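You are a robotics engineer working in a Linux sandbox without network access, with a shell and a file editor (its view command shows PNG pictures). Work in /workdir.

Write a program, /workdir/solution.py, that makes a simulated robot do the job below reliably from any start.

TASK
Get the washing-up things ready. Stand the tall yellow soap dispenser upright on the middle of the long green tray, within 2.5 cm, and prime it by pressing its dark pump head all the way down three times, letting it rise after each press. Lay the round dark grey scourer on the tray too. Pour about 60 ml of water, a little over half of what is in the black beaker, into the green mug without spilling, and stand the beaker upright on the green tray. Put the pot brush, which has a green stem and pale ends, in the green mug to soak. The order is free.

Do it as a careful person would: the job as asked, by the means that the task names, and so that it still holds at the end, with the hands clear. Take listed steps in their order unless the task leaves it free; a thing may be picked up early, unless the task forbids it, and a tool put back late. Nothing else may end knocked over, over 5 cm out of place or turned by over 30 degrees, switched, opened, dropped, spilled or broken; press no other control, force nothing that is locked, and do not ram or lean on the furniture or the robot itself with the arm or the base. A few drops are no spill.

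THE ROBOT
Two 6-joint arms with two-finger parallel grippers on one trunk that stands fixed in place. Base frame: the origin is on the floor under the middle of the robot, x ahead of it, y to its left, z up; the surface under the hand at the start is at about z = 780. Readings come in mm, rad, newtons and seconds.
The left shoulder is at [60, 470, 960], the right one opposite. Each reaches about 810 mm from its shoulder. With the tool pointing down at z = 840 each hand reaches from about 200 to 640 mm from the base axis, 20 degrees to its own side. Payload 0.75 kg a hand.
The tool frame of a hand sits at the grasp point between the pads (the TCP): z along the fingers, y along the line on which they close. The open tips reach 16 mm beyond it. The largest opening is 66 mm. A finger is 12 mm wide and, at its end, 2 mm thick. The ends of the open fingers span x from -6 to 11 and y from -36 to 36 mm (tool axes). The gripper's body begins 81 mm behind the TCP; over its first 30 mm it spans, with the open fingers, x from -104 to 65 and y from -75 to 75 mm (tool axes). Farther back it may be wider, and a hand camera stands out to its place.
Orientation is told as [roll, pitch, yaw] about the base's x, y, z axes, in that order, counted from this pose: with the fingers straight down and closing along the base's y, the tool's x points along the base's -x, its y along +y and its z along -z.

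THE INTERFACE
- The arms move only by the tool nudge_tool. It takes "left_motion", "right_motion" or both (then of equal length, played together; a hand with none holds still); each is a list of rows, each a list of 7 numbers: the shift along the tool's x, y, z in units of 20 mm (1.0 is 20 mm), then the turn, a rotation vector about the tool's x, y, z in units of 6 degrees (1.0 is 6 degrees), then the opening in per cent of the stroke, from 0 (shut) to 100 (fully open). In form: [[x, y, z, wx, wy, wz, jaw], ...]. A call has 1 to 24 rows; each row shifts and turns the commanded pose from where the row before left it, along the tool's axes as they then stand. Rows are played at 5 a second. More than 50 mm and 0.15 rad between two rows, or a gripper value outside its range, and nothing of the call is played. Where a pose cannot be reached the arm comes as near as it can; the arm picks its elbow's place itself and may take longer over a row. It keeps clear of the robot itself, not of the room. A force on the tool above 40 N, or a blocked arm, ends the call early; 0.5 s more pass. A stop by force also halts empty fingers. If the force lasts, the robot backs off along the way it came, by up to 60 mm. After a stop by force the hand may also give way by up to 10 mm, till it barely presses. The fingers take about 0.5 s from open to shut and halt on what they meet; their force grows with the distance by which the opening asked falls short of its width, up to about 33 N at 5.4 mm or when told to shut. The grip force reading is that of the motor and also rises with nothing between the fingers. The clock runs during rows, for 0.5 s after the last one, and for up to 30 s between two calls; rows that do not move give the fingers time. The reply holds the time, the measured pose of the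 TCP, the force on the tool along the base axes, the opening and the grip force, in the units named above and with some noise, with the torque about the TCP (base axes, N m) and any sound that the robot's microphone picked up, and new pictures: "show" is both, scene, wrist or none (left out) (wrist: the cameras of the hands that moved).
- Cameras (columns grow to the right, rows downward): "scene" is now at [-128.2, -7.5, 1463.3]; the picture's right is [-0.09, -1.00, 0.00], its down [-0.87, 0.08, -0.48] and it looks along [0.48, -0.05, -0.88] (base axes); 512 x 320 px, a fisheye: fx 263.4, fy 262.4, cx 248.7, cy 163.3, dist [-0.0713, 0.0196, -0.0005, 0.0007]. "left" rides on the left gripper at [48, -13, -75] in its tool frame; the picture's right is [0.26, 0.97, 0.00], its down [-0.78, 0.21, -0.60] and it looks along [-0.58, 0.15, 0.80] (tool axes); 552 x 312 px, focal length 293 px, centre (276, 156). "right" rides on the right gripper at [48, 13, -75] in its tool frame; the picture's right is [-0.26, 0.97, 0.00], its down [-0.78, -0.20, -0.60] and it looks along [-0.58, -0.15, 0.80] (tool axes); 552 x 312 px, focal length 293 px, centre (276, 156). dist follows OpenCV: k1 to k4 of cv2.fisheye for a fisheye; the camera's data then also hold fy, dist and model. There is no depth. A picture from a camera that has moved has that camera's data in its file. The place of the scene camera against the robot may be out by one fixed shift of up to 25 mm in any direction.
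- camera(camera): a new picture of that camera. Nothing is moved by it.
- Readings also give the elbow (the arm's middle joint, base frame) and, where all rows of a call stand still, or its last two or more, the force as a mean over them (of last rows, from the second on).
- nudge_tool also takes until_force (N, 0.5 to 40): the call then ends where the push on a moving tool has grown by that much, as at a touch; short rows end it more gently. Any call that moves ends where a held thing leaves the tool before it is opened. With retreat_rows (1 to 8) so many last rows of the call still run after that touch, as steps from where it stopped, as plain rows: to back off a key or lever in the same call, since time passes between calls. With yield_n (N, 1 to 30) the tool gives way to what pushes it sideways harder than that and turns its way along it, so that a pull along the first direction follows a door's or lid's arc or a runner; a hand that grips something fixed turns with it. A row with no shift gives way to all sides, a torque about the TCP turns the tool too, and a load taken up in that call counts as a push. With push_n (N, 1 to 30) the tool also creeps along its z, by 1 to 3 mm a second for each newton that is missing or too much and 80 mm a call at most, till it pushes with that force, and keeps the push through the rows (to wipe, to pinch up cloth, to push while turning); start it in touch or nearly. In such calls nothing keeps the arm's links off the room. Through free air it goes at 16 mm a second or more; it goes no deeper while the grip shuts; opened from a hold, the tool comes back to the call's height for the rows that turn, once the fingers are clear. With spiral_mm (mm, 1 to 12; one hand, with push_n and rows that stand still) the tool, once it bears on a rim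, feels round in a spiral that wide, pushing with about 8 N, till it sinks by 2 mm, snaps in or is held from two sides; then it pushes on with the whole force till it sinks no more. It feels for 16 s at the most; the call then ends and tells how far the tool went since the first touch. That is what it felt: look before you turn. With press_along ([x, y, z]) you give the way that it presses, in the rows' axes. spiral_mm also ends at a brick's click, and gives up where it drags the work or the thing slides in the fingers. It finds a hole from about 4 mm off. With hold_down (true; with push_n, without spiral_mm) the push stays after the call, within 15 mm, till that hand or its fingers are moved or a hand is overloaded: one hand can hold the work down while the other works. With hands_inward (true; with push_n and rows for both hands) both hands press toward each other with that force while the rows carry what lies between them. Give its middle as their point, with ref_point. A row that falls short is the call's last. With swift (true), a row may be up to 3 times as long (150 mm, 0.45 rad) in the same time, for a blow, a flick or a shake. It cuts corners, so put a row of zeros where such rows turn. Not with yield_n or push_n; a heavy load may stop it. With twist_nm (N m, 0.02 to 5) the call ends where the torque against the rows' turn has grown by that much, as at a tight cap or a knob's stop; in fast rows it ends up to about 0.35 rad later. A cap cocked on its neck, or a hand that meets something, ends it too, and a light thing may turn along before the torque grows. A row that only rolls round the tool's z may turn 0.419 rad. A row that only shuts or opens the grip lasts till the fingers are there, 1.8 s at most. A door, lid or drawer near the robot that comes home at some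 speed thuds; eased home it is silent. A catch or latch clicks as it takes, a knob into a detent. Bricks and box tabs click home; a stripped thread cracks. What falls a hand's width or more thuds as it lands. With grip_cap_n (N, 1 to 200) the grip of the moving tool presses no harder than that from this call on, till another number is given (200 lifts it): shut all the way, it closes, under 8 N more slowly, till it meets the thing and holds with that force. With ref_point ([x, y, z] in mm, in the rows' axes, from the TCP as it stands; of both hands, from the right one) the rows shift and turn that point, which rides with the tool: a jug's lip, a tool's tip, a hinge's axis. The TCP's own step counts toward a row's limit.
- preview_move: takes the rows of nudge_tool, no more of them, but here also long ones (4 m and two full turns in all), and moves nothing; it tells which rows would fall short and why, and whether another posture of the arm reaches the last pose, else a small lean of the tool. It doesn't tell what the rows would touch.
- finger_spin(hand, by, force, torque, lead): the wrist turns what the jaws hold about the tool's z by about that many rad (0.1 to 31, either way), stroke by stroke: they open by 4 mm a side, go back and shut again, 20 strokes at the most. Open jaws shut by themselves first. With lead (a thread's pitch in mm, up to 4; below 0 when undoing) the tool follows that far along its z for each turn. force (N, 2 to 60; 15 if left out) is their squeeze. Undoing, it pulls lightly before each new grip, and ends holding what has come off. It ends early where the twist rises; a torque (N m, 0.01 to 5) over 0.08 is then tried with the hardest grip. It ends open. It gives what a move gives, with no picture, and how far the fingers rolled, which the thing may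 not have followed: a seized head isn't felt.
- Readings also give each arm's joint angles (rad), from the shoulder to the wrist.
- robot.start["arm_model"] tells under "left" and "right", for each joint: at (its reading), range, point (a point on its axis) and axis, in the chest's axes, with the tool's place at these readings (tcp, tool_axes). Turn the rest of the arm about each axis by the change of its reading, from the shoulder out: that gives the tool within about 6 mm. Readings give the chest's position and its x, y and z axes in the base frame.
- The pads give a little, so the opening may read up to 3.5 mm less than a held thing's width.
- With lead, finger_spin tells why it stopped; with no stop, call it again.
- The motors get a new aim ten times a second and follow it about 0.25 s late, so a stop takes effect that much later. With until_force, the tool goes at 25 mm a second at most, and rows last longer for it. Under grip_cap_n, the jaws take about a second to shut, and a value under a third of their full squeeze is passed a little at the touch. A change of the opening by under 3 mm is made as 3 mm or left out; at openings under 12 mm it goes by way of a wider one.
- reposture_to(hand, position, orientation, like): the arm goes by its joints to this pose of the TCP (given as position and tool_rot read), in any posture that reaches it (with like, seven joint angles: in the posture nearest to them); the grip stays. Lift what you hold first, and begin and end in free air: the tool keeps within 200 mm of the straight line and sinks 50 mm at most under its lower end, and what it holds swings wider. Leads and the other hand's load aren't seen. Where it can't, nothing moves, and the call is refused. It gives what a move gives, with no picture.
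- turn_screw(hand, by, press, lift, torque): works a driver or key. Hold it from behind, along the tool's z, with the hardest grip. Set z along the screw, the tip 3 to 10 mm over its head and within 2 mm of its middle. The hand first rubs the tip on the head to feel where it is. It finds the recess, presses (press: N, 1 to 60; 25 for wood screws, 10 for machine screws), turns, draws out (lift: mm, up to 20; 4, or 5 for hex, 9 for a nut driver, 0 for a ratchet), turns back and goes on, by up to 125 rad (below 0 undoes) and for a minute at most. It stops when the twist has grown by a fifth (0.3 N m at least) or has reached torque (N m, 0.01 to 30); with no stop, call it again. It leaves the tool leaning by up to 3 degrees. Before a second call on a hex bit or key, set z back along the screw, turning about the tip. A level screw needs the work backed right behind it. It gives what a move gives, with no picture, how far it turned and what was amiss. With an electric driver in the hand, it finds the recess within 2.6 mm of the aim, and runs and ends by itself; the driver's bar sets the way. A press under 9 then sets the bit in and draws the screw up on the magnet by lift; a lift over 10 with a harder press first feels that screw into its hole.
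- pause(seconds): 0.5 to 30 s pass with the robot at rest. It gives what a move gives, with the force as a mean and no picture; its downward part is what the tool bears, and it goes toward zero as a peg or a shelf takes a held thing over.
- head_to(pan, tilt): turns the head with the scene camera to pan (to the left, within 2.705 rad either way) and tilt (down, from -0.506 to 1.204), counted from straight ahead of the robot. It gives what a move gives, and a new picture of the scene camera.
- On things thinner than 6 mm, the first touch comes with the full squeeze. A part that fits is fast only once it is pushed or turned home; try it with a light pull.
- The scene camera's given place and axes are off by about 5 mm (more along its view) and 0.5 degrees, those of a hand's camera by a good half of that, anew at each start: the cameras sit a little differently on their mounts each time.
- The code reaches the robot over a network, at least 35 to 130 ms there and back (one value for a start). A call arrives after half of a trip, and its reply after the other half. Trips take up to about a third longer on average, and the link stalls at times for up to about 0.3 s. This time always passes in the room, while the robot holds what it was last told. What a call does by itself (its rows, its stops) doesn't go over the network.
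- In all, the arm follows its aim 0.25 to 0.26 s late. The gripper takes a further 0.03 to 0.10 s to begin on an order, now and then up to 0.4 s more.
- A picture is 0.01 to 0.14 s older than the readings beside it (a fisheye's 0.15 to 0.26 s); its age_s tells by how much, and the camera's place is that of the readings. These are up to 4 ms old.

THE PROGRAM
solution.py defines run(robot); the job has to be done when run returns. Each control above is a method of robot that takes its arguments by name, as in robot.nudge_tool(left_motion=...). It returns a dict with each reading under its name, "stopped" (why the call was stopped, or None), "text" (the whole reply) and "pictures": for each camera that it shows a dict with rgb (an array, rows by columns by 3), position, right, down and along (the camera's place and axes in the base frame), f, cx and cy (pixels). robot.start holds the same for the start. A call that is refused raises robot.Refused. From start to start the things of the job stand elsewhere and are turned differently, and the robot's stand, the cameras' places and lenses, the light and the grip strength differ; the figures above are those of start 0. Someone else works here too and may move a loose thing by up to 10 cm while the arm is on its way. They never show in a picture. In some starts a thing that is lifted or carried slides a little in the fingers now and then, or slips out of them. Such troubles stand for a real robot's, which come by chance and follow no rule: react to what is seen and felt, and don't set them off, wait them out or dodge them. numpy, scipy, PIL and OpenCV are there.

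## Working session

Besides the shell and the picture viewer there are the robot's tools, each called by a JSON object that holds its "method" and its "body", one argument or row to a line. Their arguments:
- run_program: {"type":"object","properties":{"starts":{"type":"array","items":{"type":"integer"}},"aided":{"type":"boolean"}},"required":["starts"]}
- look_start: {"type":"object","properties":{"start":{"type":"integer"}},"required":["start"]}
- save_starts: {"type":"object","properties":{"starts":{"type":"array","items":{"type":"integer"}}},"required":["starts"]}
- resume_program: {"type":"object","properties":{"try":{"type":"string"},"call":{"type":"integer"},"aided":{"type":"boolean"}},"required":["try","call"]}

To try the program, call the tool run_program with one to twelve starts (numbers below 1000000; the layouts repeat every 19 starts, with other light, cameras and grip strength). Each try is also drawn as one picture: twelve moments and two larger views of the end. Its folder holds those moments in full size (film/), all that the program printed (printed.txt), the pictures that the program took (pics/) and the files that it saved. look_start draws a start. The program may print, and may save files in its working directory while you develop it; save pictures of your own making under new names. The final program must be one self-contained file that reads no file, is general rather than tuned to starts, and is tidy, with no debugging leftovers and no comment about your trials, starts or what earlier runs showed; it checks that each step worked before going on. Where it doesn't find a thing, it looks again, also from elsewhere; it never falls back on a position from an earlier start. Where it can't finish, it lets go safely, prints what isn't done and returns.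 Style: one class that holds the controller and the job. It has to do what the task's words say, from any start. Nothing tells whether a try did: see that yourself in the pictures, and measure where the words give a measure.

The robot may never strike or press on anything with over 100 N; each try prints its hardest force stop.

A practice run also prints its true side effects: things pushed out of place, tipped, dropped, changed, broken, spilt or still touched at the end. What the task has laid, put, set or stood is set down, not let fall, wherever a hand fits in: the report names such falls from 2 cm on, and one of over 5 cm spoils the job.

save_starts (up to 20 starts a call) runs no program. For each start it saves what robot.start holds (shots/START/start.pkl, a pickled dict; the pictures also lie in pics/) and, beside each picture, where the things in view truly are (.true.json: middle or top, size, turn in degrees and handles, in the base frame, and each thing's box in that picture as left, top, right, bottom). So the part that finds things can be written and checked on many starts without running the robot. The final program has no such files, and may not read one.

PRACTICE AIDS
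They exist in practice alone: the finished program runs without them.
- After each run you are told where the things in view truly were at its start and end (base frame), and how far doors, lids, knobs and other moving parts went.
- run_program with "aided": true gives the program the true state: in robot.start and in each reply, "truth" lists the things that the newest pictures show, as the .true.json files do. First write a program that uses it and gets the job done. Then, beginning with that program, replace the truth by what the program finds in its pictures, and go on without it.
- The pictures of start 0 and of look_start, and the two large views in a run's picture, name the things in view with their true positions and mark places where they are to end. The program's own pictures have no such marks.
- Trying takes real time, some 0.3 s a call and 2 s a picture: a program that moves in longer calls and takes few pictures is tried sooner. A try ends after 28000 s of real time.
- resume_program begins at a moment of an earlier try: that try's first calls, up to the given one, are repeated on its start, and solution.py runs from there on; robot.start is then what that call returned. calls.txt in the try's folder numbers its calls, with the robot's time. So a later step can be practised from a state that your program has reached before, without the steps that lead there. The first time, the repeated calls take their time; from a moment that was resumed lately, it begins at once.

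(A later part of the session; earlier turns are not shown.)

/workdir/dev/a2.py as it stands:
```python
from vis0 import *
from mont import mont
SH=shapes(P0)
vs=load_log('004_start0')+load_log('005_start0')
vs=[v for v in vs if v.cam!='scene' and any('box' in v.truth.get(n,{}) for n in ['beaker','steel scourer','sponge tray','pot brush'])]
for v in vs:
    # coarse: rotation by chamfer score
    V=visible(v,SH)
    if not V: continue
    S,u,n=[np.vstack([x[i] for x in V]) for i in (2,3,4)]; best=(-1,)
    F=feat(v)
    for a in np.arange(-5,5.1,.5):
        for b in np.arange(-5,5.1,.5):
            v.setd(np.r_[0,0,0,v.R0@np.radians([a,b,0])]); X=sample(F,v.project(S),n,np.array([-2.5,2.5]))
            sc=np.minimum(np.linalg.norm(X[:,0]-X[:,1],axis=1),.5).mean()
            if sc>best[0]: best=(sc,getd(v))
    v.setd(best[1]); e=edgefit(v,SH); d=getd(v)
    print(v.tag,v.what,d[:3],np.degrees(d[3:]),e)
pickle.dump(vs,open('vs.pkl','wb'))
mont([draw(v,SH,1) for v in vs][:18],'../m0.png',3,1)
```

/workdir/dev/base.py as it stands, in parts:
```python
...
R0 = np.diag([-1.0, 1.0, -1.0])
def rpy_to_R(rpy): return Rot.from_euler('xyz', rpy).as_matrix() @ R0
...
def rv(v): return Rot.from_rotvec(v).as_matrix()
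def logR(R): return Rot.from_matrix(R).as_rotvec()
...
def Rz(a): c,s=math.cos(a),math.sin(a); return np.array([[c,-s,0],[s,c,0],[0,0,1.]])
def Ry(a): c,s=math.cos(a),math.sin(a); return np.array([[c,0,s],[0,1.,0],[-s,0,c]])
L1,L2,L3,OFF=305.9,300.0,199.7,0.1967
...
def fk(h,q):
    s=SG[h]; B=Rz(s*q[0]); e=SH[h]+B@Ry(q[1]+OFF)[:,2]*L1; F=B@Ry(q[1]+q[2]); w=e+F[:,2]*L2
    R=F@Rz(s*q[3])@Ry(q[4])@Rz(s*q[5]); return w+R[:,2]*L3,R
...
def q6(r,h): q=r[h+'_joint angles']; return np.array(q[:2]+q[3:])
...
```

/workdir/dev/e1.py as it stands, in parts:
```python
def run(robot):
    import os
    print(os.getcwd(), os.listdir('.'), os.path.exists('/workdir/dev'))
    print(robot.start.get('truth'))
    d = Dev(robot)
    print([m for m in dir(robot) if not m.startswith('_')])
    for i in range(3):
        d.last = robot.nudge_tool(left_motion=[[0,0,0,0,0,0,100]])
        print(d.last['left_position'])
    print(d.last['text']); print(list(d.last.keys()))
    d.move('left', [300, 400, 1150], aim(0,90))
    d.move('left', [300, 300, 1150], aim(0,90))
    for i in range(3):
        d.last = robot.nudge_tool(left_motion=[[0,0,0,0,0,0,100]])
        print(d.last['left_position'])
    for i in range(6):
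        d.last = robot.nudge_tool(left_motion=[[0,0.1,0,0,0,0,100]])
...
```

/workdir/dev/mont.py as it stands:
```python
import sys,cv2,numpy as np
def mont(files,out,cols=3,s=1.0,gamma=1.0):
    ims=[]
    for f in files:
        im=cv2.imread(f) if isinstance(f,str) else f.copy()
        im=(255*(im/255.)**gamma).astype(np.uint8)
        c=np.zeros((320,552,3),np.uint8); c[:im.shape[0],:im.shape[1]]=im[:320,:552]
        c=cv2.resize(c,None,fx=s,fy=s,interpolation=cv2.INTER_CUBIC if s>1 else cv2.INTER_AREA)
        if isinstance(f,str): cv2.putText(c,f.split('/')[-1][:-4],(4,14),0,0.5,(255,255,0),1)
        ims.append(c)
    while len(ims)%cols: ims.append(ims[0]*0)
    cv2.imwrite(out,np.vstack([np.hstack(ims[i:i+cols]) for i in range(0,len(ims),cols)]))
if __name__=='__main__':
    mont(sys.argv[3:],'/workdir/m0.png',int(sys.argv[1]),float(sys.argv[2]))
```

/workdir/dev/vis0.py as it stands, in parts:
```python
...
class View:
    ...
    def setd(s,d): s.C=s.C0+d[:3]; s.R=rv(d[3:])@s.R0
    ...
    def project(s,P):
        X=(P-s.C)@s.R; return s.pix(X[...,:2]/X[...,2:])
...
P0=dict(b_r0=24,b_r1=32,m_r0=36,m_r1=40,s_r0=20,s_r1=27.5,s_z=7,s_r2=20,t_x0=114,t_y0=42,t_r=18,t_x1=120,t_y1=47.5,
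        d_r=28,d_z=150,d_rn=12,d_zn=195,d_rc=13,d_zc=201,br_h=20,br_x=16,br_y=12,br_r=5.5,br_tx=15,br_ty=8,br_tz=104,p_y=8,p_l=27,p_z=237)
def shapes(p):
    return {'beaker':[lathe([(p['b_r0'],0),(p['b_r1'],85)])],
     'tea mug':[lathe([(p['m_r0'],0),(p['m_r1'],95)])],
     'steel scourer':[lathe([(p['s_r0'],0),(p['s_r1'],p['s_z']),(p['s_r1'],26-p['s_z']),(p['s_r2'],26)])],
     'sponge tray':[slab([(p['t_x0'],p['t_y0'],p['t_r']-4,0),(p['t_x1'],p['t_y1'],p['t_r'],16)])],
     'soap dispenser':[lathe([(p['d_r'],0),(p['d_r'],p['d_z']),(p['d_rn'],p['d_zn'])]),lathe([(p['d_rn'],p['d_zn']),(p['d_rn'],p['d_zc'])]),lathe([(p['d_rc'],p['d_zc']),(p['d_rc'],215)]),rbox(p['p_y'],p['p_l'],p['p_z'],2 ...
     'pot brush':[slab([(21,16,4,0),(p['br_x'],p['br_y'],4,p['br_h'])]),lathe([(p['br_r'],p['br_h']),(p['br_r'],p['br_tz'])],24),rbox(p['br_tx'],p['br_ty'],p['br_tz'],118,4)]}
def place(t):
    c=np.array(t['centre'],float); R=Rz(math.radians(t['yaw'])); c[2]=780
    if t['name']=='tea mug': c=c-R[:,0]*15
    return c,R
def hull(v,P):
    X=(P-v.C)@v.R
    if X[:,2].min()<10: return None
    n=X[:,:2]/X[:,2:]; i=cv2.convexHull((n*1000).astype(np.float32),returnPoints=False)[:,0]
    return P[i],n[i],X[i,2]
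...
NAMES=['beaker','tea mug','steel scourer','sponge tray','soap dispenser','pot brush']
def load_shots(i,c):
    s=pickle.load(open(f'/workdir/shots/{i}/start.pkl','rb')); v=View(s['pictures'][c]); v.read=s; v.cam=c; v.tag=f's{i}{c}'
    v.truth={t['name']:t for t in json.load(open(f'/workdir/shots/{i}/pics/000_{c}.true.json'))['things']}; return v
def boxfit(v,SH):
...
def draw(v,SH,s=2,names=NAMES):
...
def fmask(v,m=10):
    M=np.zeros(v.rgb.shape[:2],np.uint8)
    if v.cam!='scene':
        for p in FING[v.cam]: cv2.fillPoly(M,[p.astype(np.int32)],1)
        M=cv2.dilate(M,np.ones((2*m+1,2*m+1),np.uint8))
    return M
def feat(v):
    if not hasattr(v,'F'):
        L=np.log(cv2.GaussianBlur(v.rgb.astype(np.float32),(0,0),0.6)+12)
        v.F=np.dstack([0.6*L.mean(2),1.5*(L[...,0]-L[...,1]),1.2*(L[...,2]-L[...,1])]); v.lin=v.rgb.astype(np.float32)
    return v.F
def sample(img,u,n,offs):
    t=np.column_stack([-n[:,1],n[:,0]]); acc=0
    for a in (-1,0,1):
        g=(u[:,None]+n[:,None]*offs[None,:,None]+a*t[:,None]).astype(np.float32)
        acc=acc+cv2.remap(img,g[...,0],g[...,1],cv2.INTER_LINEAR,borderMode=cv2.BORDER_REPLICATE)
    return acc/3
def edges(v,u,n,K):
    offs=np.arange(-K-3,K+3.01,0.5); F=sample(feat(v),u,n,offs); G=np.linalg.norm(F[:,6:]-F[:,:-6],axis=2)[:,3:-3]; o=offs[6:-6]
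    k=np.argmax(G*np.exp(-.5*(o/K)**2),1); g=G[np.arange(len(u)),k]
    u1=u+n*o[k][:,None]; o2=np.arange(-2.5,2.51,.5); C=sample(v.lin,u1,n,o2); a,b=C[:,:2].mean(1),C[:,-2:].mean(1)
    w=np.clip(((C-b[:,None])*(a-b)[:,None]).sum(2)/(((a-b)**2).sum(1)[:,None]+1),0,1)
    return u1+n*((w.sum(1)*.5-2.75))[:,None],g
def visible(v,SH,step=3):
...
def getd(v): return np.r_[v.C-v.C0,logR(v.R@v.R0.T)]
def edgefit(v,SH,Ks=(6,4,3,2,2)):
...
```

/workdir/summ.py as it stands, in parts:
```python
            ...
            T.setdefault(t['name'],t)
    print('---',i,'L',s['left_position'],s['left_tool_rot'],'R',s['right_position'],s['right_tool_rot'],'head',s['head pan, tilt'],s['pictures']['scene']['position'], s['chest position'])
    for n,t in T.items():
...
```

View /workdir/m0.png

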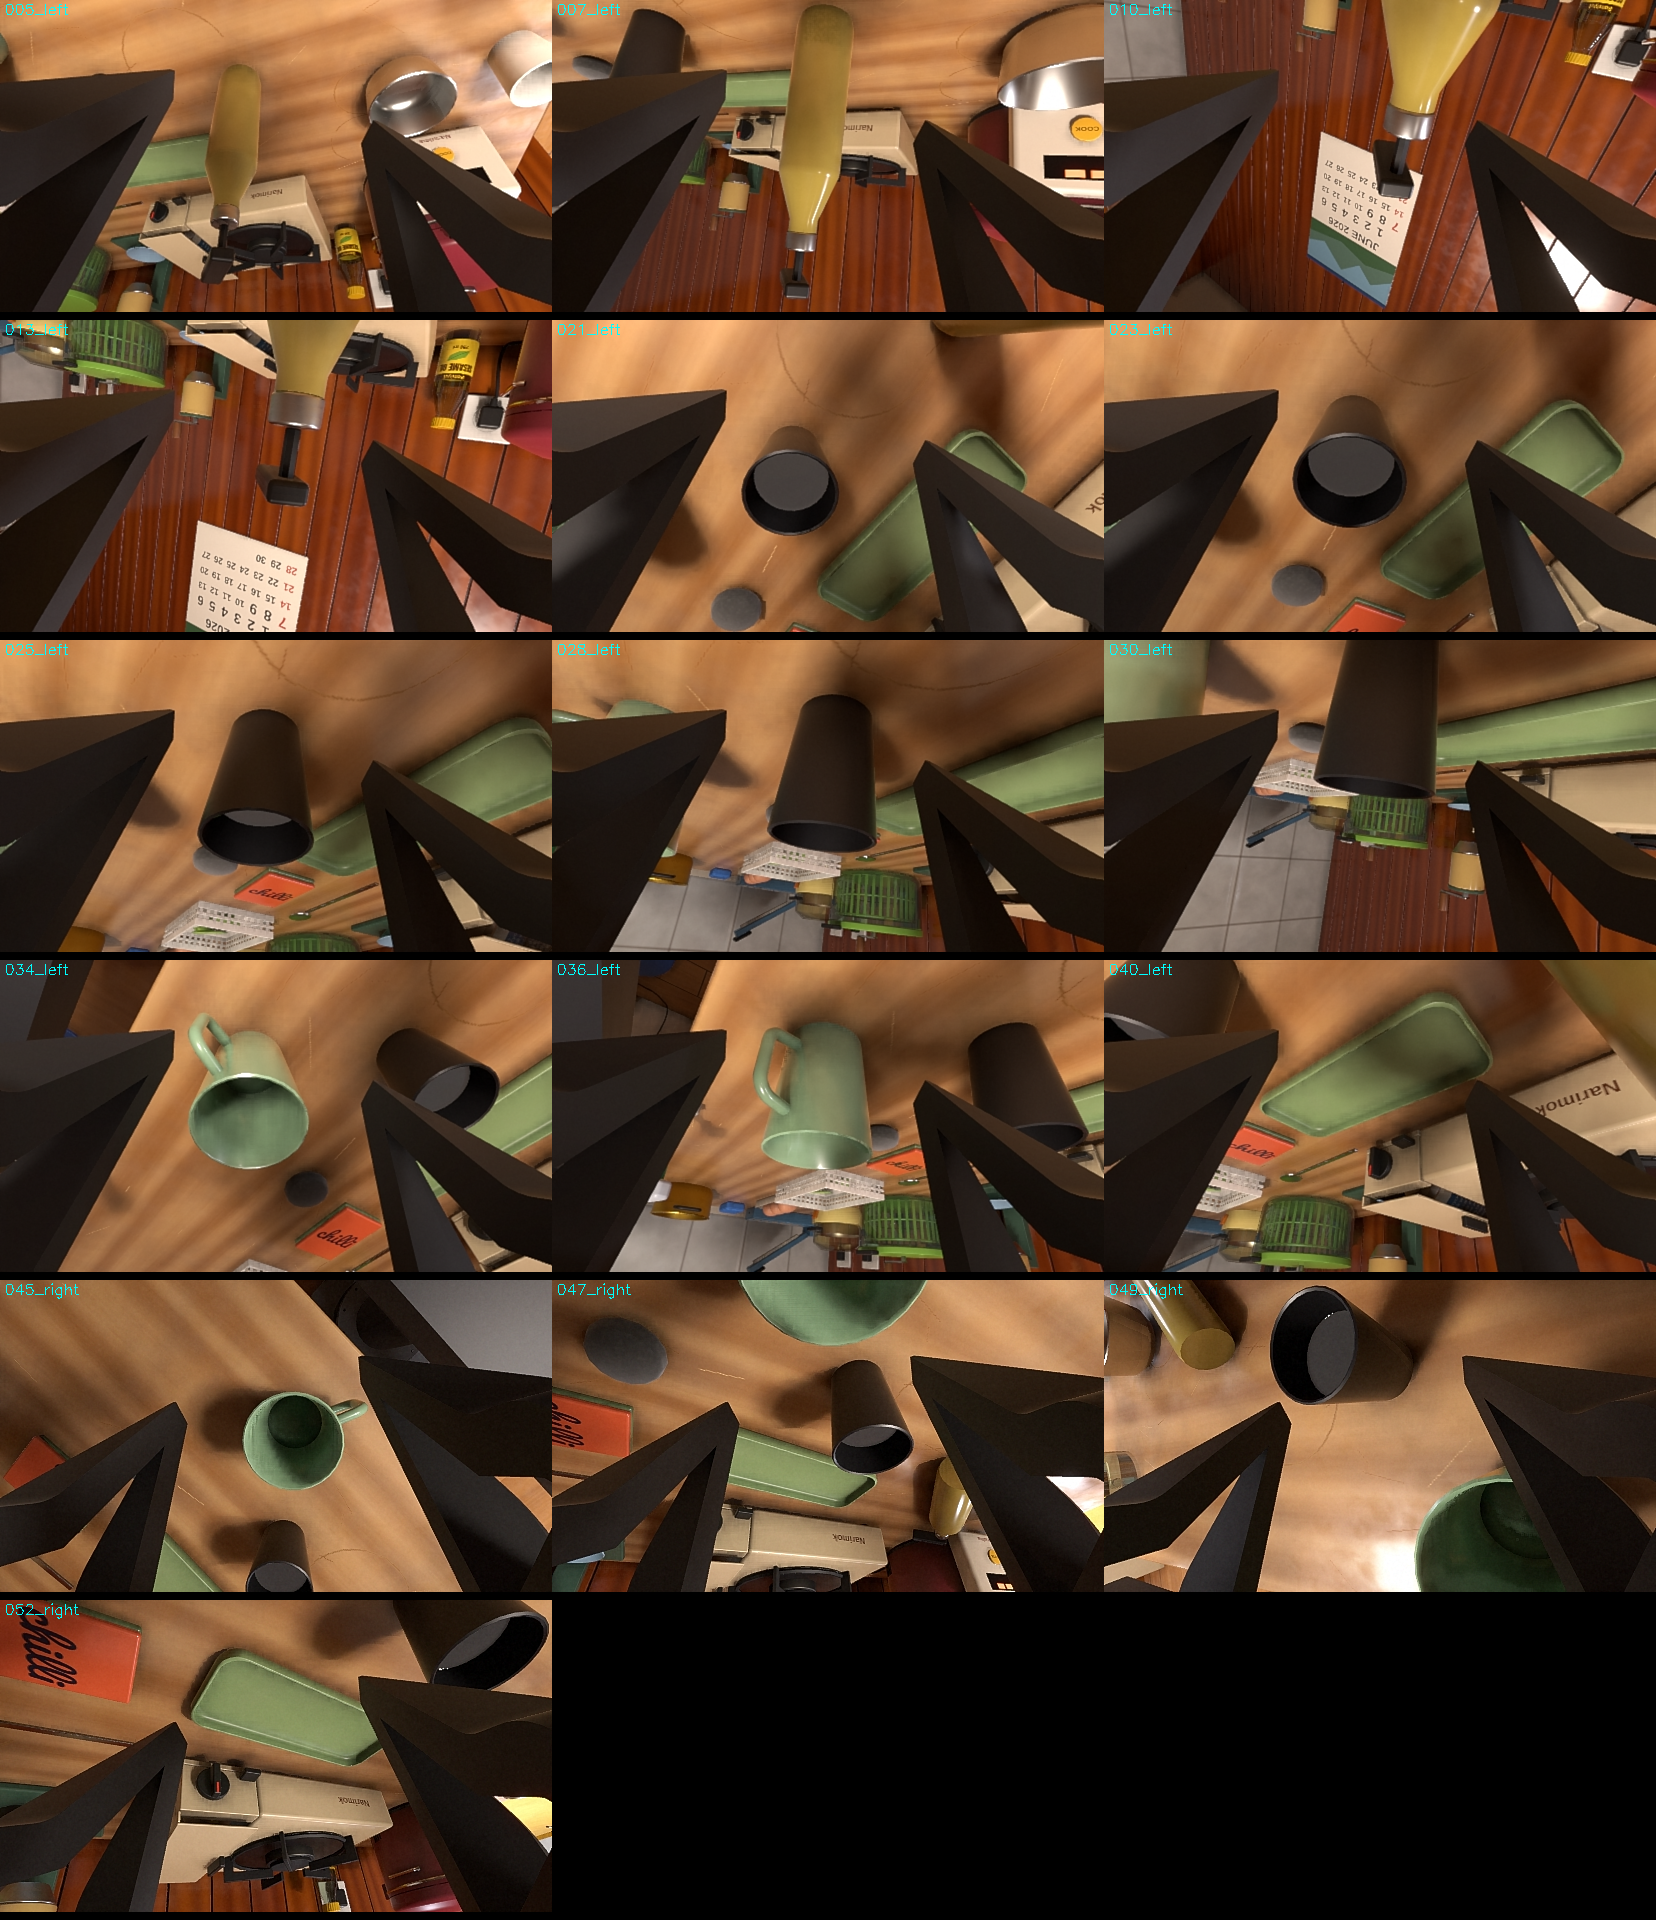

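```bash
cd /workdir/dev; python3 - <<'E'
import re
s=open('a2.py').read()
s=s.replace("""vs=[v for v in vs if v.cam!='scene' and any('box' in v.truth.get(n,{}) for n in ['beaker','steel scourer','sponge tray','pot brush'])]""",
"""vs=[v for v in vs if v.cam!='scene' and (v.tag[:3]=='005' or v.cam=='right' or v.tag in ('004_1left','004_2left','004_3left'))]""")
s=s.replace("mont([draw(v,SH,1) for v in vs][:18],'../m0.png',3,1)","mont([draw(v,SH,1) for v in vs if v.tag in '004_11right 004_12right 004_13right 004_14right 004_15right 004_16right 005_2left 005_4left 005_6left 005_8left 005_11left 005_16right'.split()],'../m0.png',3,1)")
open('a2.py','w').write(s)
E
python3 a2.py
```

```text
004_1left soap pump [-1.32 -0.54 -9.34] [ 2.62 -1.29 -0.69] 0.7905122985355777
004_2left soap pump [  8.16   2.93 -17.89] [ 3.05 -2.4  -3.36] 0.666464413357053
004_3left soap pump [  7.57 -18.19   1.79] [7.38 0.11 0.46] 0.6271400660437002
004_11right pot brush [ -2.83 -11.72  10.56] [-0.67  3.09 -2.21] 0.7292030798757794
004_12right pot brush [ 8.53 -2.11 -3.87] [ 0.49  3.68 -0.9 ] 0.9343136140403141
004_13right pot brush [20.16 -1.12  7.49] [-1.03  3.23 -4.95] 0.4220406566158572
004_14right steel scourer [  5.88 -19.75  14.87] [2.63 4.89 1.36] 0.6189165232280049
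004_15right steel scourer [-2.12 -4.56  6.19] [-3.06  1.54 -1.28] 0.9267400886149176
004_16right sponge tray [ 4.25  1.31 16.64] [-1.03  6.07 -3.25] 0.44473635457997607
005_1left soap dispenser [ 1.88 -7.32  1.08] [ 4.58 -0.59 -0.42] 0.5763525270972614
005_2left soap dispenser [ 2.1  -3.51 -1.5 ] [ 4.06 -0.87 -3.02] 0.7396856047026271
005_3left soap pump [2.99 9.62 8.64] [ 0.89  9.18 -1.06] 0.8148605461756981
005_4left soap pump [ 13.98 -10.47   4.89] [ 5.77  1.15 -2.94] 0.6261148607893077
005_5left beaker [ 2.03 -3.62 -1.49] [ 3.65 -2.19 -2.74] 0.3705308183095549
005_6left beaker [ 2.5  -1.97 -1.61] [ 3.52 -2.25 -2.86] 0.339252244690641
005_7left beaker [ 2.24 -0.83 -8.5 ] [ 0.96 -0.87 -2.04] 0.794736501247422
005_8left beaker [ -9.86 -20.47   4.65] [4.99 1.84 3.05] 0.6939928588313952
005_9left beaker [ -0.7  -10.19  -3.63] [ 3.4  -2.63 -1.6 ] 0.49366282934893374
005_10left tea mug [ 4.26 -8.    3.55] [ 4.52 -0.85 -0.33] 0.7027791525801833
005_11left tea mug [ 0.69 -7.85 10.29] [ 5.26  0.13 -1.86] 0.792213088818235
005_12left sponge tray [17.07  0.22 13.62] [ 3.23  1.87 -5.38] 0.40508641748262425
005_13right tea mug [ 4.5  -4.84 16.36] [-1.6   3.32 -2.17] 0.4345927966112472
005_14right beaker [-0.27 -4.93  6.57] [-0.98  3.45 -2.94] 0.47216911259885913
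005_15right beaker [ 11.75 -18.3   -3.15] [ 0.8   1.62 -5.38] 0.3347230262049782
005_16right sponge tray [-1.33  5.29  0.25] [-0.47  2.89 -3.  ] 0.2717629972571546
```

View /workdir/m0.png

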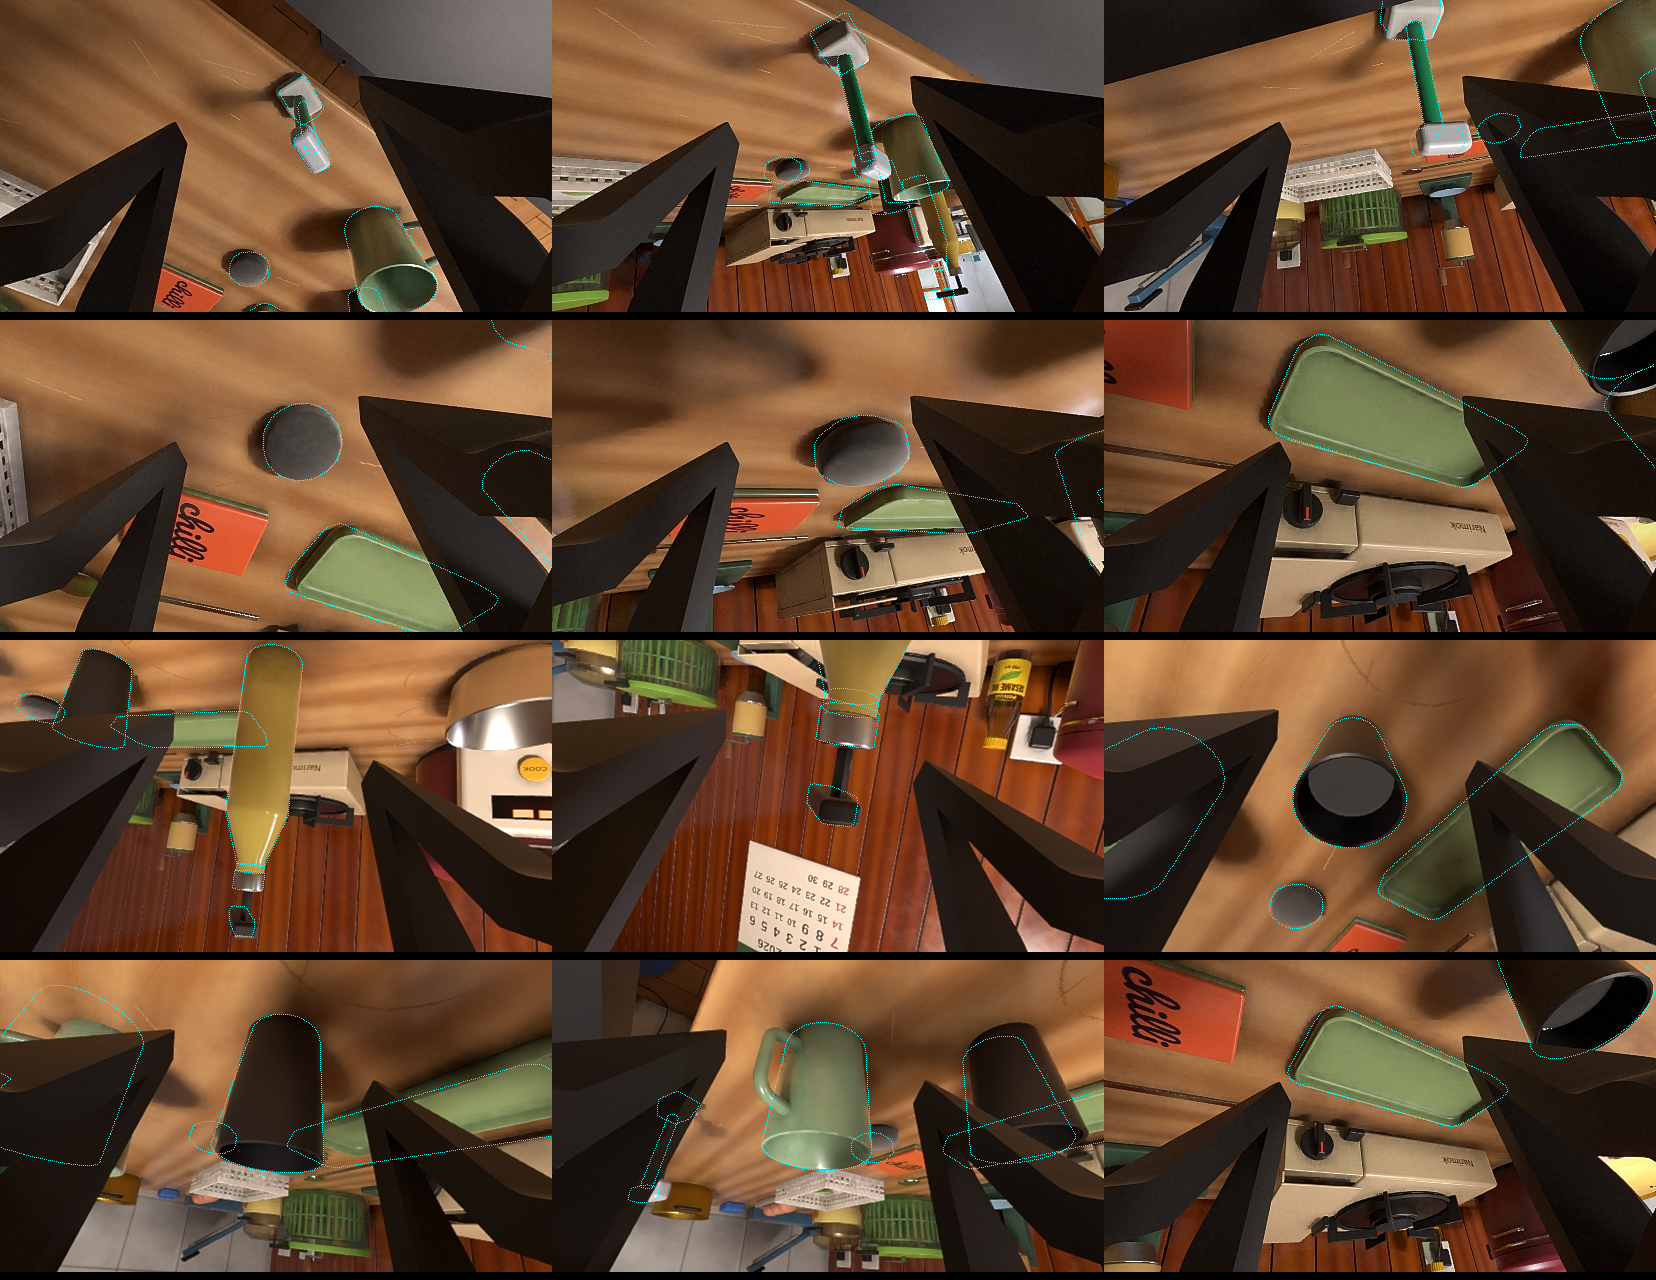

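```bash
cd /workdir/dev; cat >> vis0.py <<'E'
def toolpose(v): return np.array(v.read[v.cam+'_position']),rpy_to_R(v.read[v.cam+'_tool_rot'])
def toolerr(v):
    p,R=toolpose(v); D=v.R@v.R0.T; pt=v.C+D@(p-v.C0)
    return np.r_[R.T@(pt-p),logR(R.T@D@R)]
def settoolerr(v,e):
    p,R=toolpose(v); D=R@rv(e[3:])@R.T; v.R=D@v.R0; v.C=p+R@e[:3]-D@(p-v.C0)
def hulldist(v,P,m):
    Q,_,_=hull(v,P); a=v.project(Q); b=np.roll(a,-1,0); t=b-a; t/=np.linalg.norm(t,axis=1,keepdims=True)+1e-9
    n=np.column_stack([t[:,1],-t[:,0]]); return (m@n.T-(a*n).sum(1)).max(1)
E
cat > a3.py <<'E'
from vis0 import *
from mont import mont
vs=pickle.load(open('vs.pkl','rb')); P=dict(P0); SH=shapes(P)
by={v.tag:v for v in vs}
e0={'left':toolerr(by['005_6left']),'right':toolerr(by['005_14right'])}
for v in vs:
    e=e0[v.cam].copy(); e[:3]=0; settoolerr(v,e)
    for it in range(2):
        V=visible(v,SH); S,u,n=[np.vstack([x[i] for x in V]) for i in (2,3,4)]; best=(-1,); F=feat(v); d0=getd(v); R1=v.R.copy(); C1=v.C.copy()
        for a in np.arange(-2,2.1,.4):
          for b in np.arange(-2,2.1,.4):
            for dz in (-5,0,5):
              v.R=rv(R1@np.radians([a,b,0]))@R1; v.C=C1+[0,0,dz]; X=sample(F,v.project(S),n,np.array([-2,2.]))
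              sc=np.minimum(np.linalg.norm(X[:,0]-X[:,1],axis=1),.5).mean()
              if sc>best[0]: best=(sc,getd(v))
        v.setd(best[1])
    edgefit(v,SH,(4,3,2,2))
keys=list(P)
for it in range(5):
    obs=[]
    for v in vs:
        o=[]
        for n,j,S,u,nn in visible(v,SH,4):
            m,g=edges(v,u,nn,4 if it<3 else 2); o.append((n,j,m,np.clip(g/.3,0,1)))
        obs.append(o)
    def rview(v,o,SH):
        r=[]
        for n,j,m,w in o:
            c,R=place(v.truth[n]); r.append(hulldist(v,SH[n][j]@R.T+c,m)*w)
        return np.concatenate(r)
    for gn in range(2):
        N=len(keys); H=np.zeros((N+6*len(vs),)*2); b=np.zeros(len(H))
        SHs=[shapes({**P,k:P[k]+.2}) for k in keys]
        for i,(v,o) in enumerate(zip(vs,obs)):
            r=rview(v,o,SH); J=np.zeros((len(r),len(H))); d=getd(v)
            for k in range(N): J[:,k]=(rview(v,o,SHs[k])-r)/.2
            for k,h in enumerate([.2]*3+[.001]*3):
                dd=d.copy(); dd[k]+=h; v.setd(dd); J[:,N+6*i+k]=(rview(v,o,SH)-r)/h
            v.setd(d); w=1/(1+(r/.7)**2); H+=J.T@(J*w[:,None]); b+=J.T@(r*w)
            pw=1/np.array([8,8,8,.08,.08,.08])**2; s=slice(N+6*i,N+6*i+6); H[s,s]+=np.diag(pw); b[s]+=pw*d
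        H[:N,:N]+=np.eye(N)*1.0; x=-np.linalg.solve(H,b)
        for k in range(N): P[keys[k]]+=x[k]
        for i,v in enumerate(vs): v.setd(getd(v)+x[N+6*i:N+6*i+6])
        SH=shapes(P)
print({k:round(float(x),1) for k,x in P.items()})
for v,o in zip(vs,obs):
    e=toolerr(v); p,R=toolpose(v)
    print('%-12s'%v.tag,'tool',e[:3].round(1),np.degrees(e[3:]).round(1),'base',(R@e[:3]).round(1),'q',np.degrees(q6(v.read,v.cam)).round(),'res %.2f'%np.median(abs(rview(v,o,SH))),len(set(x[0] for x in o)))
pickle.dump((vs,P),open('vs2.pkl','wb'))
mont([draw(v,SH,1) for v in vs if v.tag in '004_2left 004_12right 004_13right 004_15right 005_2left 005_4left 005_8left 005_11left 005_16right'.split()],'../m0.png',3,1)
E
time python3 a3.py
```

```text
{'b_r0': 25.2, 'b_r1': 31.7, 'm_r0': 31.7, 'm_r1': 39.7, 's_r0': 20.3, 's_r1': 26.5, 's_z': 8.1, 's_r2': 15.5, 't_x0': 117.9, 't_y0': 42.8, 't_r': 20.7, 't_x1': 120.1, 't_y1': 47.5, 'd_r': 27.1, 'd_z': 148.6, 'd_rn': 11.8, 'd_zn': 192.4, 'd_rc': 12.5, 'd_zc': 202.9, 'br_h': 18.4, 'br_x': 15.8, 'br_y': 14.3, 'br_r': 5.9, 'br_tx': 17.4, 'br_ty': 7.2, 'br_tz': 102.9, 'p_y': 9.6, 'p_l': 30.6, 'p_z': 239.5}
004_1left    tool [-1.   2.6  4.6] [-3.4  0.6  1.3] base [ 2.1  1.7 -4.6] q [ 30.  25.  48.   1. 107.   0.] res 0.29 3
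004_2left    tool [-3.1  1.3  4.9] [-2.7  1.   4.5] base [ 5.  -1.5 -2.9] q [30. -2. 96.  1. 58. -1.] res 0.36 3
004_3left    tool [ 0.5  0.4 -1.9] [1.  1.1 6.7] base [-1.5  1.3  0.4] q [ 30. -13. 134.   0.  -5.   0.] res 0.31 1
004_11right  tool [12.4 -2.5 -6.9] [-2.4  2.6  2.3] base [ -5.2 -10.9   7.9] q [ 54. -15. 121.  -1.  79.   1.] res 0.38 5
004_12right  tool [ 5.3 -2.4  0.8] [-0.9  2.2  5.2] base [-0.3 -4.6 -3.6] q [ 54. -52. 162.  -1.  35.   1.] res 0.40 6
004_13right  tool [5.2 4.1 0.6] [ 3.8 -0.3  4. ] base [-4.1  3.8 -3.5] q [100. -13. 140. -40.  64. 118.] res 0.28 3
004_14right  tool [ 5.  -1.7 -5.8] [-2.1  3.2  2.9] base [-2.9 -4.4  5.8] q [39. 30. 78. -1. 72.  1.] res 0.28 2
004_15right  tool [ 3.2 -3.2 -0.9] [2.4 3.5 2.4] base [-0.4 -4.5 -0.9] q [ 39.  19. 120.  -3.   8.   2.] res 0.81 2
004_16right  tool [ 4.5 -3.3 -3.2] [-1.3  2.9  3.3] base [-1.6 -6.1  1.1] q [44. 37. 66. -1. 53.  0.] res 0.35 2
005_1left    tool [-2.6  2.9  2.9] [-3.5  1.2  2.5] base [ 4.2  1.  -2.2] q [ 30. -20. 111.   0.  75.   0.] res 0.47 3
005_2left    tool [-1.2 -3.5  5.9] [-0.4  1.1  5.5] base [ 2.5 -5.5 -3.4] q [ 30. -27. 151.  -1.  13.   1.] res 0.29 4
005_3left    tool [ 9.   5.5 11.7] [-6.6  0.6  4.3] base [ 11.2  -0.1 -11.1] q [ 30.  -4. 149.  -0. -43.   0.] res 0.31 1
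005_4left    tool [-3.9 -6.3 12.2] [2.5 1.6 5.5] base [  7.7 -11.9  -2.2] q [ 30. -13. 135.  -2.  -5.   1.] res 0.24 1
005_5left    tool [-0.9  4.2  2.6] [-3.5  2.3  1.8] base [ 4.   1.2 -2.8] q [ 48.  41.  47.  -3. 102. -21.] res 0.25 4
005_6left    tool [-1.1  4.4  4. ] [-3.5  2.4  2.9] base [ 4.3  0.8 -4.2] q [ 47.  37.  60.  -0.  86. -22.] res 0.25 3
005_7left    tool [-0.   1.6  7.1] [-1.5  2.1  4.9] base [ 2.2 -1.5 -6.8] q [ 42.  22.  95.  12.  49. -33.] res 0.24 3
005_8left    tool [ 0.9 -2.9  9.6] [0.5 2.  5.6] base [-1.3 -5.2 -8.5] q [ 38.  17. 111.  37.  29. -59.] res 0.34 4
005_9left    tool [ 1.1 -5.2  8.9] [0.1 1.  5.4] base [-1.3 -7.8 -6.7] q [ 42.  17. 120. -73. -13.  62.] res 0.43 4
005_10left   tool [-2.1  5.8  5.2] [-3.8  1.1  2.8] base [ 6.1  0.7 -5.2] q [64. 31. 64. -0. 86.  0.] res 0.22 4
005_11left   tool [-0.7  0.6  7.9] [-1.5  1.1  5.6] base [ 2.4 -3.6 -6.7] q [ 64.   9. 114.   0.  30.  -0.] res 0.19 5
005_12left   tool [-4.9  3.2 -1. ] [-0.8  3.1  5. ] base [ 5.  -1.5  3. ] q [ 31.  22.  90.  13.  46. -31.] res 0.27 2
005_13right  tool [ 11.   -3.5 -10.1] [-2.5  3.1  1.3] base [-0.3 -7.5 13.3] q [ 60.  40.  42.   0. 119.   0.] res 0.33 3
005_14right  tool [ 6.3 -5.3 -2.9] [-0.9  3.1  3.2] base [-1.2 -8.6  0.9] q [58. 24. 81. -5. 58. 16.] res 0.35 4
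005_15right  tool [14.7 16.5  4.6] [-4.1 -1.4  2.7] base [ 17.4 -14.4  -0.1] q [ 64.  25.  96. -50.  28. -82.] res 0.44 2
005_16right  tool [ 7.  -3.3 -1.3] [-1.3  2.2  3.4] base [-2.6 -7.2 -1.7] q [44. 26. 80. -0. 50. -0.] res 0.18 2
real	0m9.203s
user	0m12.110s
sys	0m0.435s
```

```bash
cd /workdir/dev; cat > a4.py <<'E'
from vis0 import *
from base import *
vs,P=pickle.load(open('vs2.pkl','rb'))
def frames(h,q):
    s=SG[h]; B=Rz(s*q[0]); e=SH[h]+B@Ry(q[1]+OFF)[:,2]*L1; F=B@Ry(q[1]+q[2]); w=e+F[:,2]*L2
    G=F@Rz(s*q[3]); R=G@Ry(q[4])@Rz(s*q[5]); t=w+R[:,2]*L3
    ax=[s*B[:,2],B[:,1],B[:,1],s*F[:,2],G[:,1],s*R[:,2]]; pt=[SH[h],SH[h],e,e,w,w]
    ms=[(1,(SH[h]+e)/2,.8),(2,(e+w)/2,.9),(5,w+R[:,2]*90-R[:,0]*15,.8)]
    tau=[sum(np.cross(c-pt[j],[0,0,-9.81*m])@ax[j]/1000 for k,c,m in ms if k>=j) for j in range(6)]
    return np.array(tau)
for h in ('left','right'):
    V=[v for v in vs if v.cam==h and v.tag not in ('004_3left','005_3left','005_4left','004_15right')]
    for mode in ('off','off+grav'):
        def res(x):
            r=[]
            for v in V:
                q=q6(v.read,h); p0,R0_=fk(h,q); dq=x[:6]+(x[6:12]*frames(h,q) if mode!='off' else 0)
                p,R=fk(h,q+dq); e=toolerr(v)
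                r+= [(R0_.T@(p-p0)+x[12:15]-e[:3])/2,(logR(R0_.T@R)+x[15:18]-e[3:])/.008]
            return np.r_[np.concatenate(r),x[:6]/.04,x[6:12]/.02,x[12:15]/3,x[15:18]/.006]
        o=least_squares(res,np.zeros(18),loss='soft_l1'); x=o.x; r=res(x)[:-18].reshape(-1,6)
        print(h,mode,'off',np.degrees(x[:6]),'comp',np.degrees(x[6:12]),x[12:15],np.degrees(x[15:]),'rms',r[:,:3].std(0)*2,np.degrees(r[:,3:].std(0)*.008))
    for v,k in zip(V,r): print('  ',v.tag,(k[:3]*2).round(1),np.degrees(k[3:]*.008).round(1),frames(h,q6(v.read,h)))
E
python3 a4.py
```

```text
left off off [ 1.07  1.09 -1.21 -3.58  0.99 -1.4 ] comp [ 0. -0.  0. -0. -0.  0.] [-0.2   0.87  2.05] [-0.13  0.14  0.02] rms [1.78 1.98 2.63] [0.24 0.31 0.29]
left off+grav off [ 1.04  1.54 -0.59 -3.58  1.01 -1.43] comp [-0.   -0.06 -0.19 -0.04  0.08 -0.  ] [-0.28  0.68  2.1 ] [-0.12  0.1   0.02] rms [1.57 1.95 2.42] [0.23 0.34 0.29]
   004_1left [-0.7  1.4 -0.3] [-0.2  0.3  0.1] [ 0.    7.4   3.64 -0.01  0.12  0.  ]
   004_2left [0.3 1.9 0.4] [ 0.   0.1 -0.2] [ 0.    5.11  4.11 -0.01  0.44  0.  ]
   005_1left [-1.4  4.3 -0.4] [ 0.2 -0.1  0.8] [0.   3.02 3.95 0.   0.28 0.  ]
   005_2left [-1.   1.6 -0.1] [0.2 0.1 0.2] [ 0.    1.91  3.65  0.    0.57 -0.  ]
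   005_5left [ 0.5 -0.5  0.6] [ 0.2 -0.3 -0.2] [ 0.    8.66  3.65 -0.   -0.03  0.  ]
   005_6left [ 0.6 -0.3 -0. ] [ 0.3 -0.2 -0.2] [ 0.    8.4   3.72 -0.04  0.07  0.  ]
   005_7left [ 0.2 -0.4 -0.3] [-0.1  0.2 -0.1] [ 0.    7.01  3.58 -0.14  0.27  0.  ]
   005_8left [ 0.2 -1.1 -0.8] [-0.1  0.1 -0.1] [ 0.    6.31  3.32 -0.2   0.23  0.  ]
   005_9left [0.1 0.6 0.3] [0.  0.2 0.3] [ 0.    6.03  3.09 -0.12  0.29  0.  ]
   005_10left [ 0.1 -1.8 -1.2] [ 0.1 -0.2 -0.1] [ 0.    8.02  3.77  0.    0.11 -0.  ]
   005_11left [-0.9 -1.8 -1.4] [ 0.1 -0.  -0.1] [ 0.    5.71  3.53 -0.    0.43  0.  ]
   005_12left [ 5.  -3.1  8.2] [-0.6 -1.  -0.1] [ 0.    7.23  3.79 -0.15  0.35 -0.  ]
right off off [-1.22  0.46 -1.54  2.    3.74  1.05] comp [ 0.  0. -0. -0. -0. -0.] [2.26 1.61 0.11] [-0.24 -0.07  0.02] rms [3.46 4.19 2.79] [0.1  0.71 0.7 ]
right off+grav off [-1.21  0.63 -1.53  1.97  3.71  1.06] comp [-0.   -0.02 -0.01  0.15 -0.03  0.11] [ 2.43  1.66 -0.07] [-0.26 -0.07  0.02] rms [3.33 4.14 2.73] [0.1  0.72 0.71]
   004_11right [-4.6  5.6  0.9] [0.1 0.1 0.2] [ 0.    3.18  3.61  0.01  0.06 -0.  ]
   004_12right [-0.6  4.1 -4.3] [ 0.2  0.5 -1.5] [ 0.   -0.16  3.94  0.01  0.5  -0.  ]
   004_13right [ -8.2 -10.   -2.2] [ 0.   0.2 -0.5] [ 0.    2.66  2.87  0.4  -0.24 -0.  ]
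   004_14right [ 2.8 -0.3  1.8] [-0.1 -0.6 -0.1] [ 0.    7.78  3.59  0.01  0.11 -0.  ]
   004_16right [ 2.8 -2.   0.7] [-0.  -0.4  0.1] [ 0.    8.69  3.97  0.01  0.39 -0.  ]
   005_13right [1.2 1.3 6. ] [ 0.2 -0.5 -0.1] [ 0.    8.44  3.5  -0.   -0.14  0.  ]
   005_14right [-0.2  0.2  0.6] [ 0.  -0.2  0.1] [ 0.    7.54  3.86  0.08  0.31 -0.  ]
   005_15right [-0.3 -1.1 -1.2] [0.1 1.9 1.4] [ 0.    7.29  3.57  0.14  0.19 -0.04]
   005_16right [-0.3 -1.1 -1.1] [-0.1  0.3  0. ] [ 0.    7.74  3.94  0.    0.39 -0.  ]
```

```bash
cd /workdir/dev
cat > a5.py <<'E'
from vis0 import *
vs,P=pickle.load(open('vs2.pkl','rb')); SH=shapes(P)
al=[]
for i in range(19):
    for c in ('scene','left','right'):
        v=load_shots(i,c); boxfit(v,SH); 
        if not visible(v,SH): continue
        e=edgefit(v,SH,(3,2,2)); al.append(v)
pickle.dump(al,open('shots.pkl','wb'))
def labels(v):
    L=np.full(v.rgb.shape[:2],-1,np.int8); parts=[]
    for k,n in enumerate(NAMES):
        if n in v.truth:
            c,R=place(v.truth[n])
            for j,Q in enumerate(SH[n]):
                W=Q@R.T+c; h=hull(v,W)
                if h: parts.append((np.linalg.norm(W.mean(0)-v.C),k,j,v.project(h[0])))
    for d,k,j,u in sorted(parts,key=lambda x:-x[0]):
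        M=np.zeros(L.shape,np.uint8); cv2.fillConvexPoly(M,np.clip(u*16,-1e5,1e5).astype(np.int32),1,shift=4)
        L[cv2.dilate(M,np.ones((3,3),np.uint8))>0]=-2
        lab={(4,1):-2,(4,2):-2,(4,3):7,(5,1):6}.get((k,j),k)
        L[cv2.erode(M,np.ones((3,3),np.uint8))>0]=lab
    L[fmask(v,12)>0]=-2
    return L
data=[]
for v in al+vs:
    if v.cam=='scene' and abs(v.read['left_position'][1])+abs(v.read['right_position'][1])<900 and v.read['head pan, tilt'][1]<0: continue
    L=labels(v); im=cv2.GaussianBlur(v.rgb.astype(np.float32),(0,0),.7)
    if v.cam=='scene':
        M=np.zeros(L.shape,np.uint8); q=[[x,y,780] for x,y in [(230,-550),(230,0),(230,500),(700,500),(700,0),(700,-550)]]
        cv2.fillPoly(M,[v.project(np.array(q,float)).astype(np.int32)],1); L[(M==0)&(L==-1)]=-2
    data.append((v.tag,L,im))
pickle.dump(data,open('col.pkl','wb'))
W=np.zeros((900,1500,3),np.uint8)+255
cols=[(0,0,0),(0,160,0),(128,128,128),(0,220,160),(0,190,230),(255,120,120),(200,200,0),(200,0,200)]
rng=np.random.default_rng(0)
for lab in [-1,0,1,2,3,4,5,6,7]:
    for tag,L,im in data:
        px=im[L==lab]
        if len(px)==0: continue
        px=px[rng.integers(len(px),size=300 if lab<0 else min(60,len(px)))]; l=np.log(px+8); a=l[:,0]-l[:,1]; b=l[:,2]-l[:,1]; y=l.mean(1)
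        c=(60,110,220) if lab<0 else cols[lab]
        for aa,bb,yy in zip(a,b,y):
            cv2.circle(W,(int((aa+1.2)*330),int((0.4-bb)*480)),1,c,-1); cv2.circle(W,(750+int((aa+1.2)*330),int((5.7-yy)*250)),1,c,-1)
for t in np.arange(-1.2,1.1,.2):
    for o in (0,750): cv2.putText(W,'%.1f'%t,(o+int((t+1.2)*330)-12,890),0,.4,(0,0,0),1); cv2.line(W,(o+int((t+1.2)*330),0),(o+int((t+1.2)*330),880),(220,220,220),1)
for t in np.arange(-1.4,.4,.2): cv2.putText(W,'%.1f'%t,(2,int((.4-t)*480)),0,.4,(0,0,0),1)
for t in np.arange(2.2,5.7,.4): cv2.putText(W,'%.1f'%t,(752,int((5.7-t)*250)),0,.4,(0,0,0),1)
cv2.imwrite('../m0.png',W)
for tag,L,im in data[:57]:
    if 'scene' in tag:
        print(tag,end=' ')
        for lab in [-1,0,1,2,3,4,5]:
            l=np.log(im[L==lab]+8)
            if len(l): print('| %5.2f %5.2f %3.1f'%(np.median(l[:,0]-l[:,1]),np.median(l[:,2]-l[:,1]),np.median(l.mean(1))),end=' ')
        print()
E
time python3 a5.py
```

```text
s0scene |  0.37 -0.45 4.7 |  0.30 -0.30 3.5 | -0.08 -0.32 4.7 |  0.13 -0.12 4.2 | -0.06 -0.42 4.6 |  0.27 -0.78 4.5 |  0.08 -0.09 5.1 
s1scene |  0.41 -0.49 4.6 |  0.34 -0.31 3.6 | -0.01 -0.37 4.5 |  0.18 -0.15 4.1 | -0.03 -0.46 4.7 |  0.30 -0.80 4.5 |  0.12 -0.11 5.1 
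s2scene |  0.36 -0.45 4.7 |  0.31 -0.28 3.6 | -0.07 -0.31 4.8 |  0.13 -0.10 4.2 | -0.08 -0.42 4.7 |  0.25 -0.76 4.6 |  0.08 -0.08 5.1 
s3scene |  0.39 -0.47 4.5 |  0.37 -0.37 3.3 | -0.05 -0.33 4.5 |  0.14 -0.13 4.1 | -0.05 -0.43 4.4 |  0.29 -0.79 4.4 |  0.09 -0.09 4.9 
s4scene |  0.40 -0.46 4.7 |  0.37 -0.31 3.5 | -0.01 -0.34 4.5 |  0.17 -0.12 4.1 | -0.04 -0.42 4.7 |  0.30 -0.77 4.6 |  0.13 -0.11 4.8 
s5scene |  0.29 -0.41 4.7 |  0.18 -0.21 3.7 | -0.17 -0.28 4.8 |  0.06 -0.08 4.2 | -0.14 -0.38 4.7 |  0.20 -0.72 4.5 |  0.01 -0.04 5.1 
s6scene |  0.36 -0.45 4.6 |  0.24 -0.19 3.7 | -0.06 -0.33 4.5 |  0.13 -0.13 4.0 | -0.07 -0.42 4.5 |  0.25 -0.76 4.5 |  0.07 -0.09 5.0 
s7scene |  0.35 -0.47 4.8 |  0.25 -0.25 3.9 | -0.09 -0.33 4.8 |  0.12 -0.13 4.2 | -0.08 -0.44 4.7 |  0.26 -0.77 4.6 |  0.08 -0.11 5.0 
s8scene |  0.35 -0.44 4.6 |  0.31 -0.29 3.3 | -0.08 -0.33 4.5 |  0.09 -0.10 4.2 | -0.10 -0.41 4.7 |  0.25 -0.75 4.4 |  0.07 -0.09 5.0 
s9scene |  0.36 -0.46 4.7 |  0.29 -0.27 3.6 | -0.11 -0.34 4.7 |  0.12 -0.12 4.3 | -0.06 -0.43 4.5 |  0.28 -0.77 4.3 |  0.08 -0.09 5.1 
s10scene |  0.34 -0.42 4.7 |  0.26 -0.22 3.8 | -0.07 -0.32 4.7 |  0.10 -0.10 4.2 | -0.09 -0.40 4.6 |  0.23 -0.74 4.6 |  0.06 -0.06 5.1 
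s11scene |  0.38 -0.49 4.5 |  0.31 -0.31 3.5 | -0.05 -0.36 4.6 |  0.17 -0.15 4.0 | -0.06 -0.45 4.5 |  0.28 -0.81 4.4 |  0.10 -0.12 4.8 
s12scene |  0.36 -0.46 4.7 |  0.32 -0.30 3.4 | -0.07 -0.33 4.7 |  0.12 -0.11 4.2 | -0.08 -0.43 4.7 |  0.27 -0.77 4.4 |  0.09 -0.09 5.1 
s13scene |  0.36 -0.47 4.8 |  0.37 -0.39 3.5 | -0.05 -0.35 4.8 |  0.12 -0.14 4.3 | -0.06 -0.44 4.6 |  0.28 -0.79 4.4 |  0.09 -0.10 5.1 
s14scene |  0.35 -0.45 4.6 |  0.27 -0.25 3.7 | -0.07 -0.32 4.7 |  0.13 -0.12 4.1 | -0.09 -0.42 4.7 |  0.25 -0.75 4.5 |  0.07 -0.09 5.1 
s15scene |  0.35 -0.46 4.7 |  0.27 -0.24 3.6 | -0.07 -0.33 4.6 |  0.11 -0.12 4.0 | -0.09 -0.42 4.7 |  0.25 -0.76 4.6 |  0.08 -0.09 5.1 
s16scene |  0.35 -0.46 4.7 |  0.28 -0.25 3.7 | -0.10 -0.35 4.7 |  0.11 -0.12 4.2 | -0.09 -0.43 4.8 |  0.26 -0.77 4.4 |  0.08 -0.09 5.1 
s17scene |  0.38 -0.44 4.8 |  0.25 -0.17 3.9 | -0.08 -0.30 4.9 |  0.13 -0.10 4.3 | -0.06 -0.41 4.7 |  0.27 -0.75 4.7 |  0.10 -0.07 5.1 
s18scene |  0.31 -0.40 4.6 |  0.13 -0.10 3.8 | -0.12 -0.28 4.6 |  0.07 -0.07 4.2 | -0.12 -0.38 4.6 |  0.23 -0.72 4.4 |  0.07 -0.07 4.7 
real	0m6.758s
user	0m5.170s
sys	0m1.488s
```

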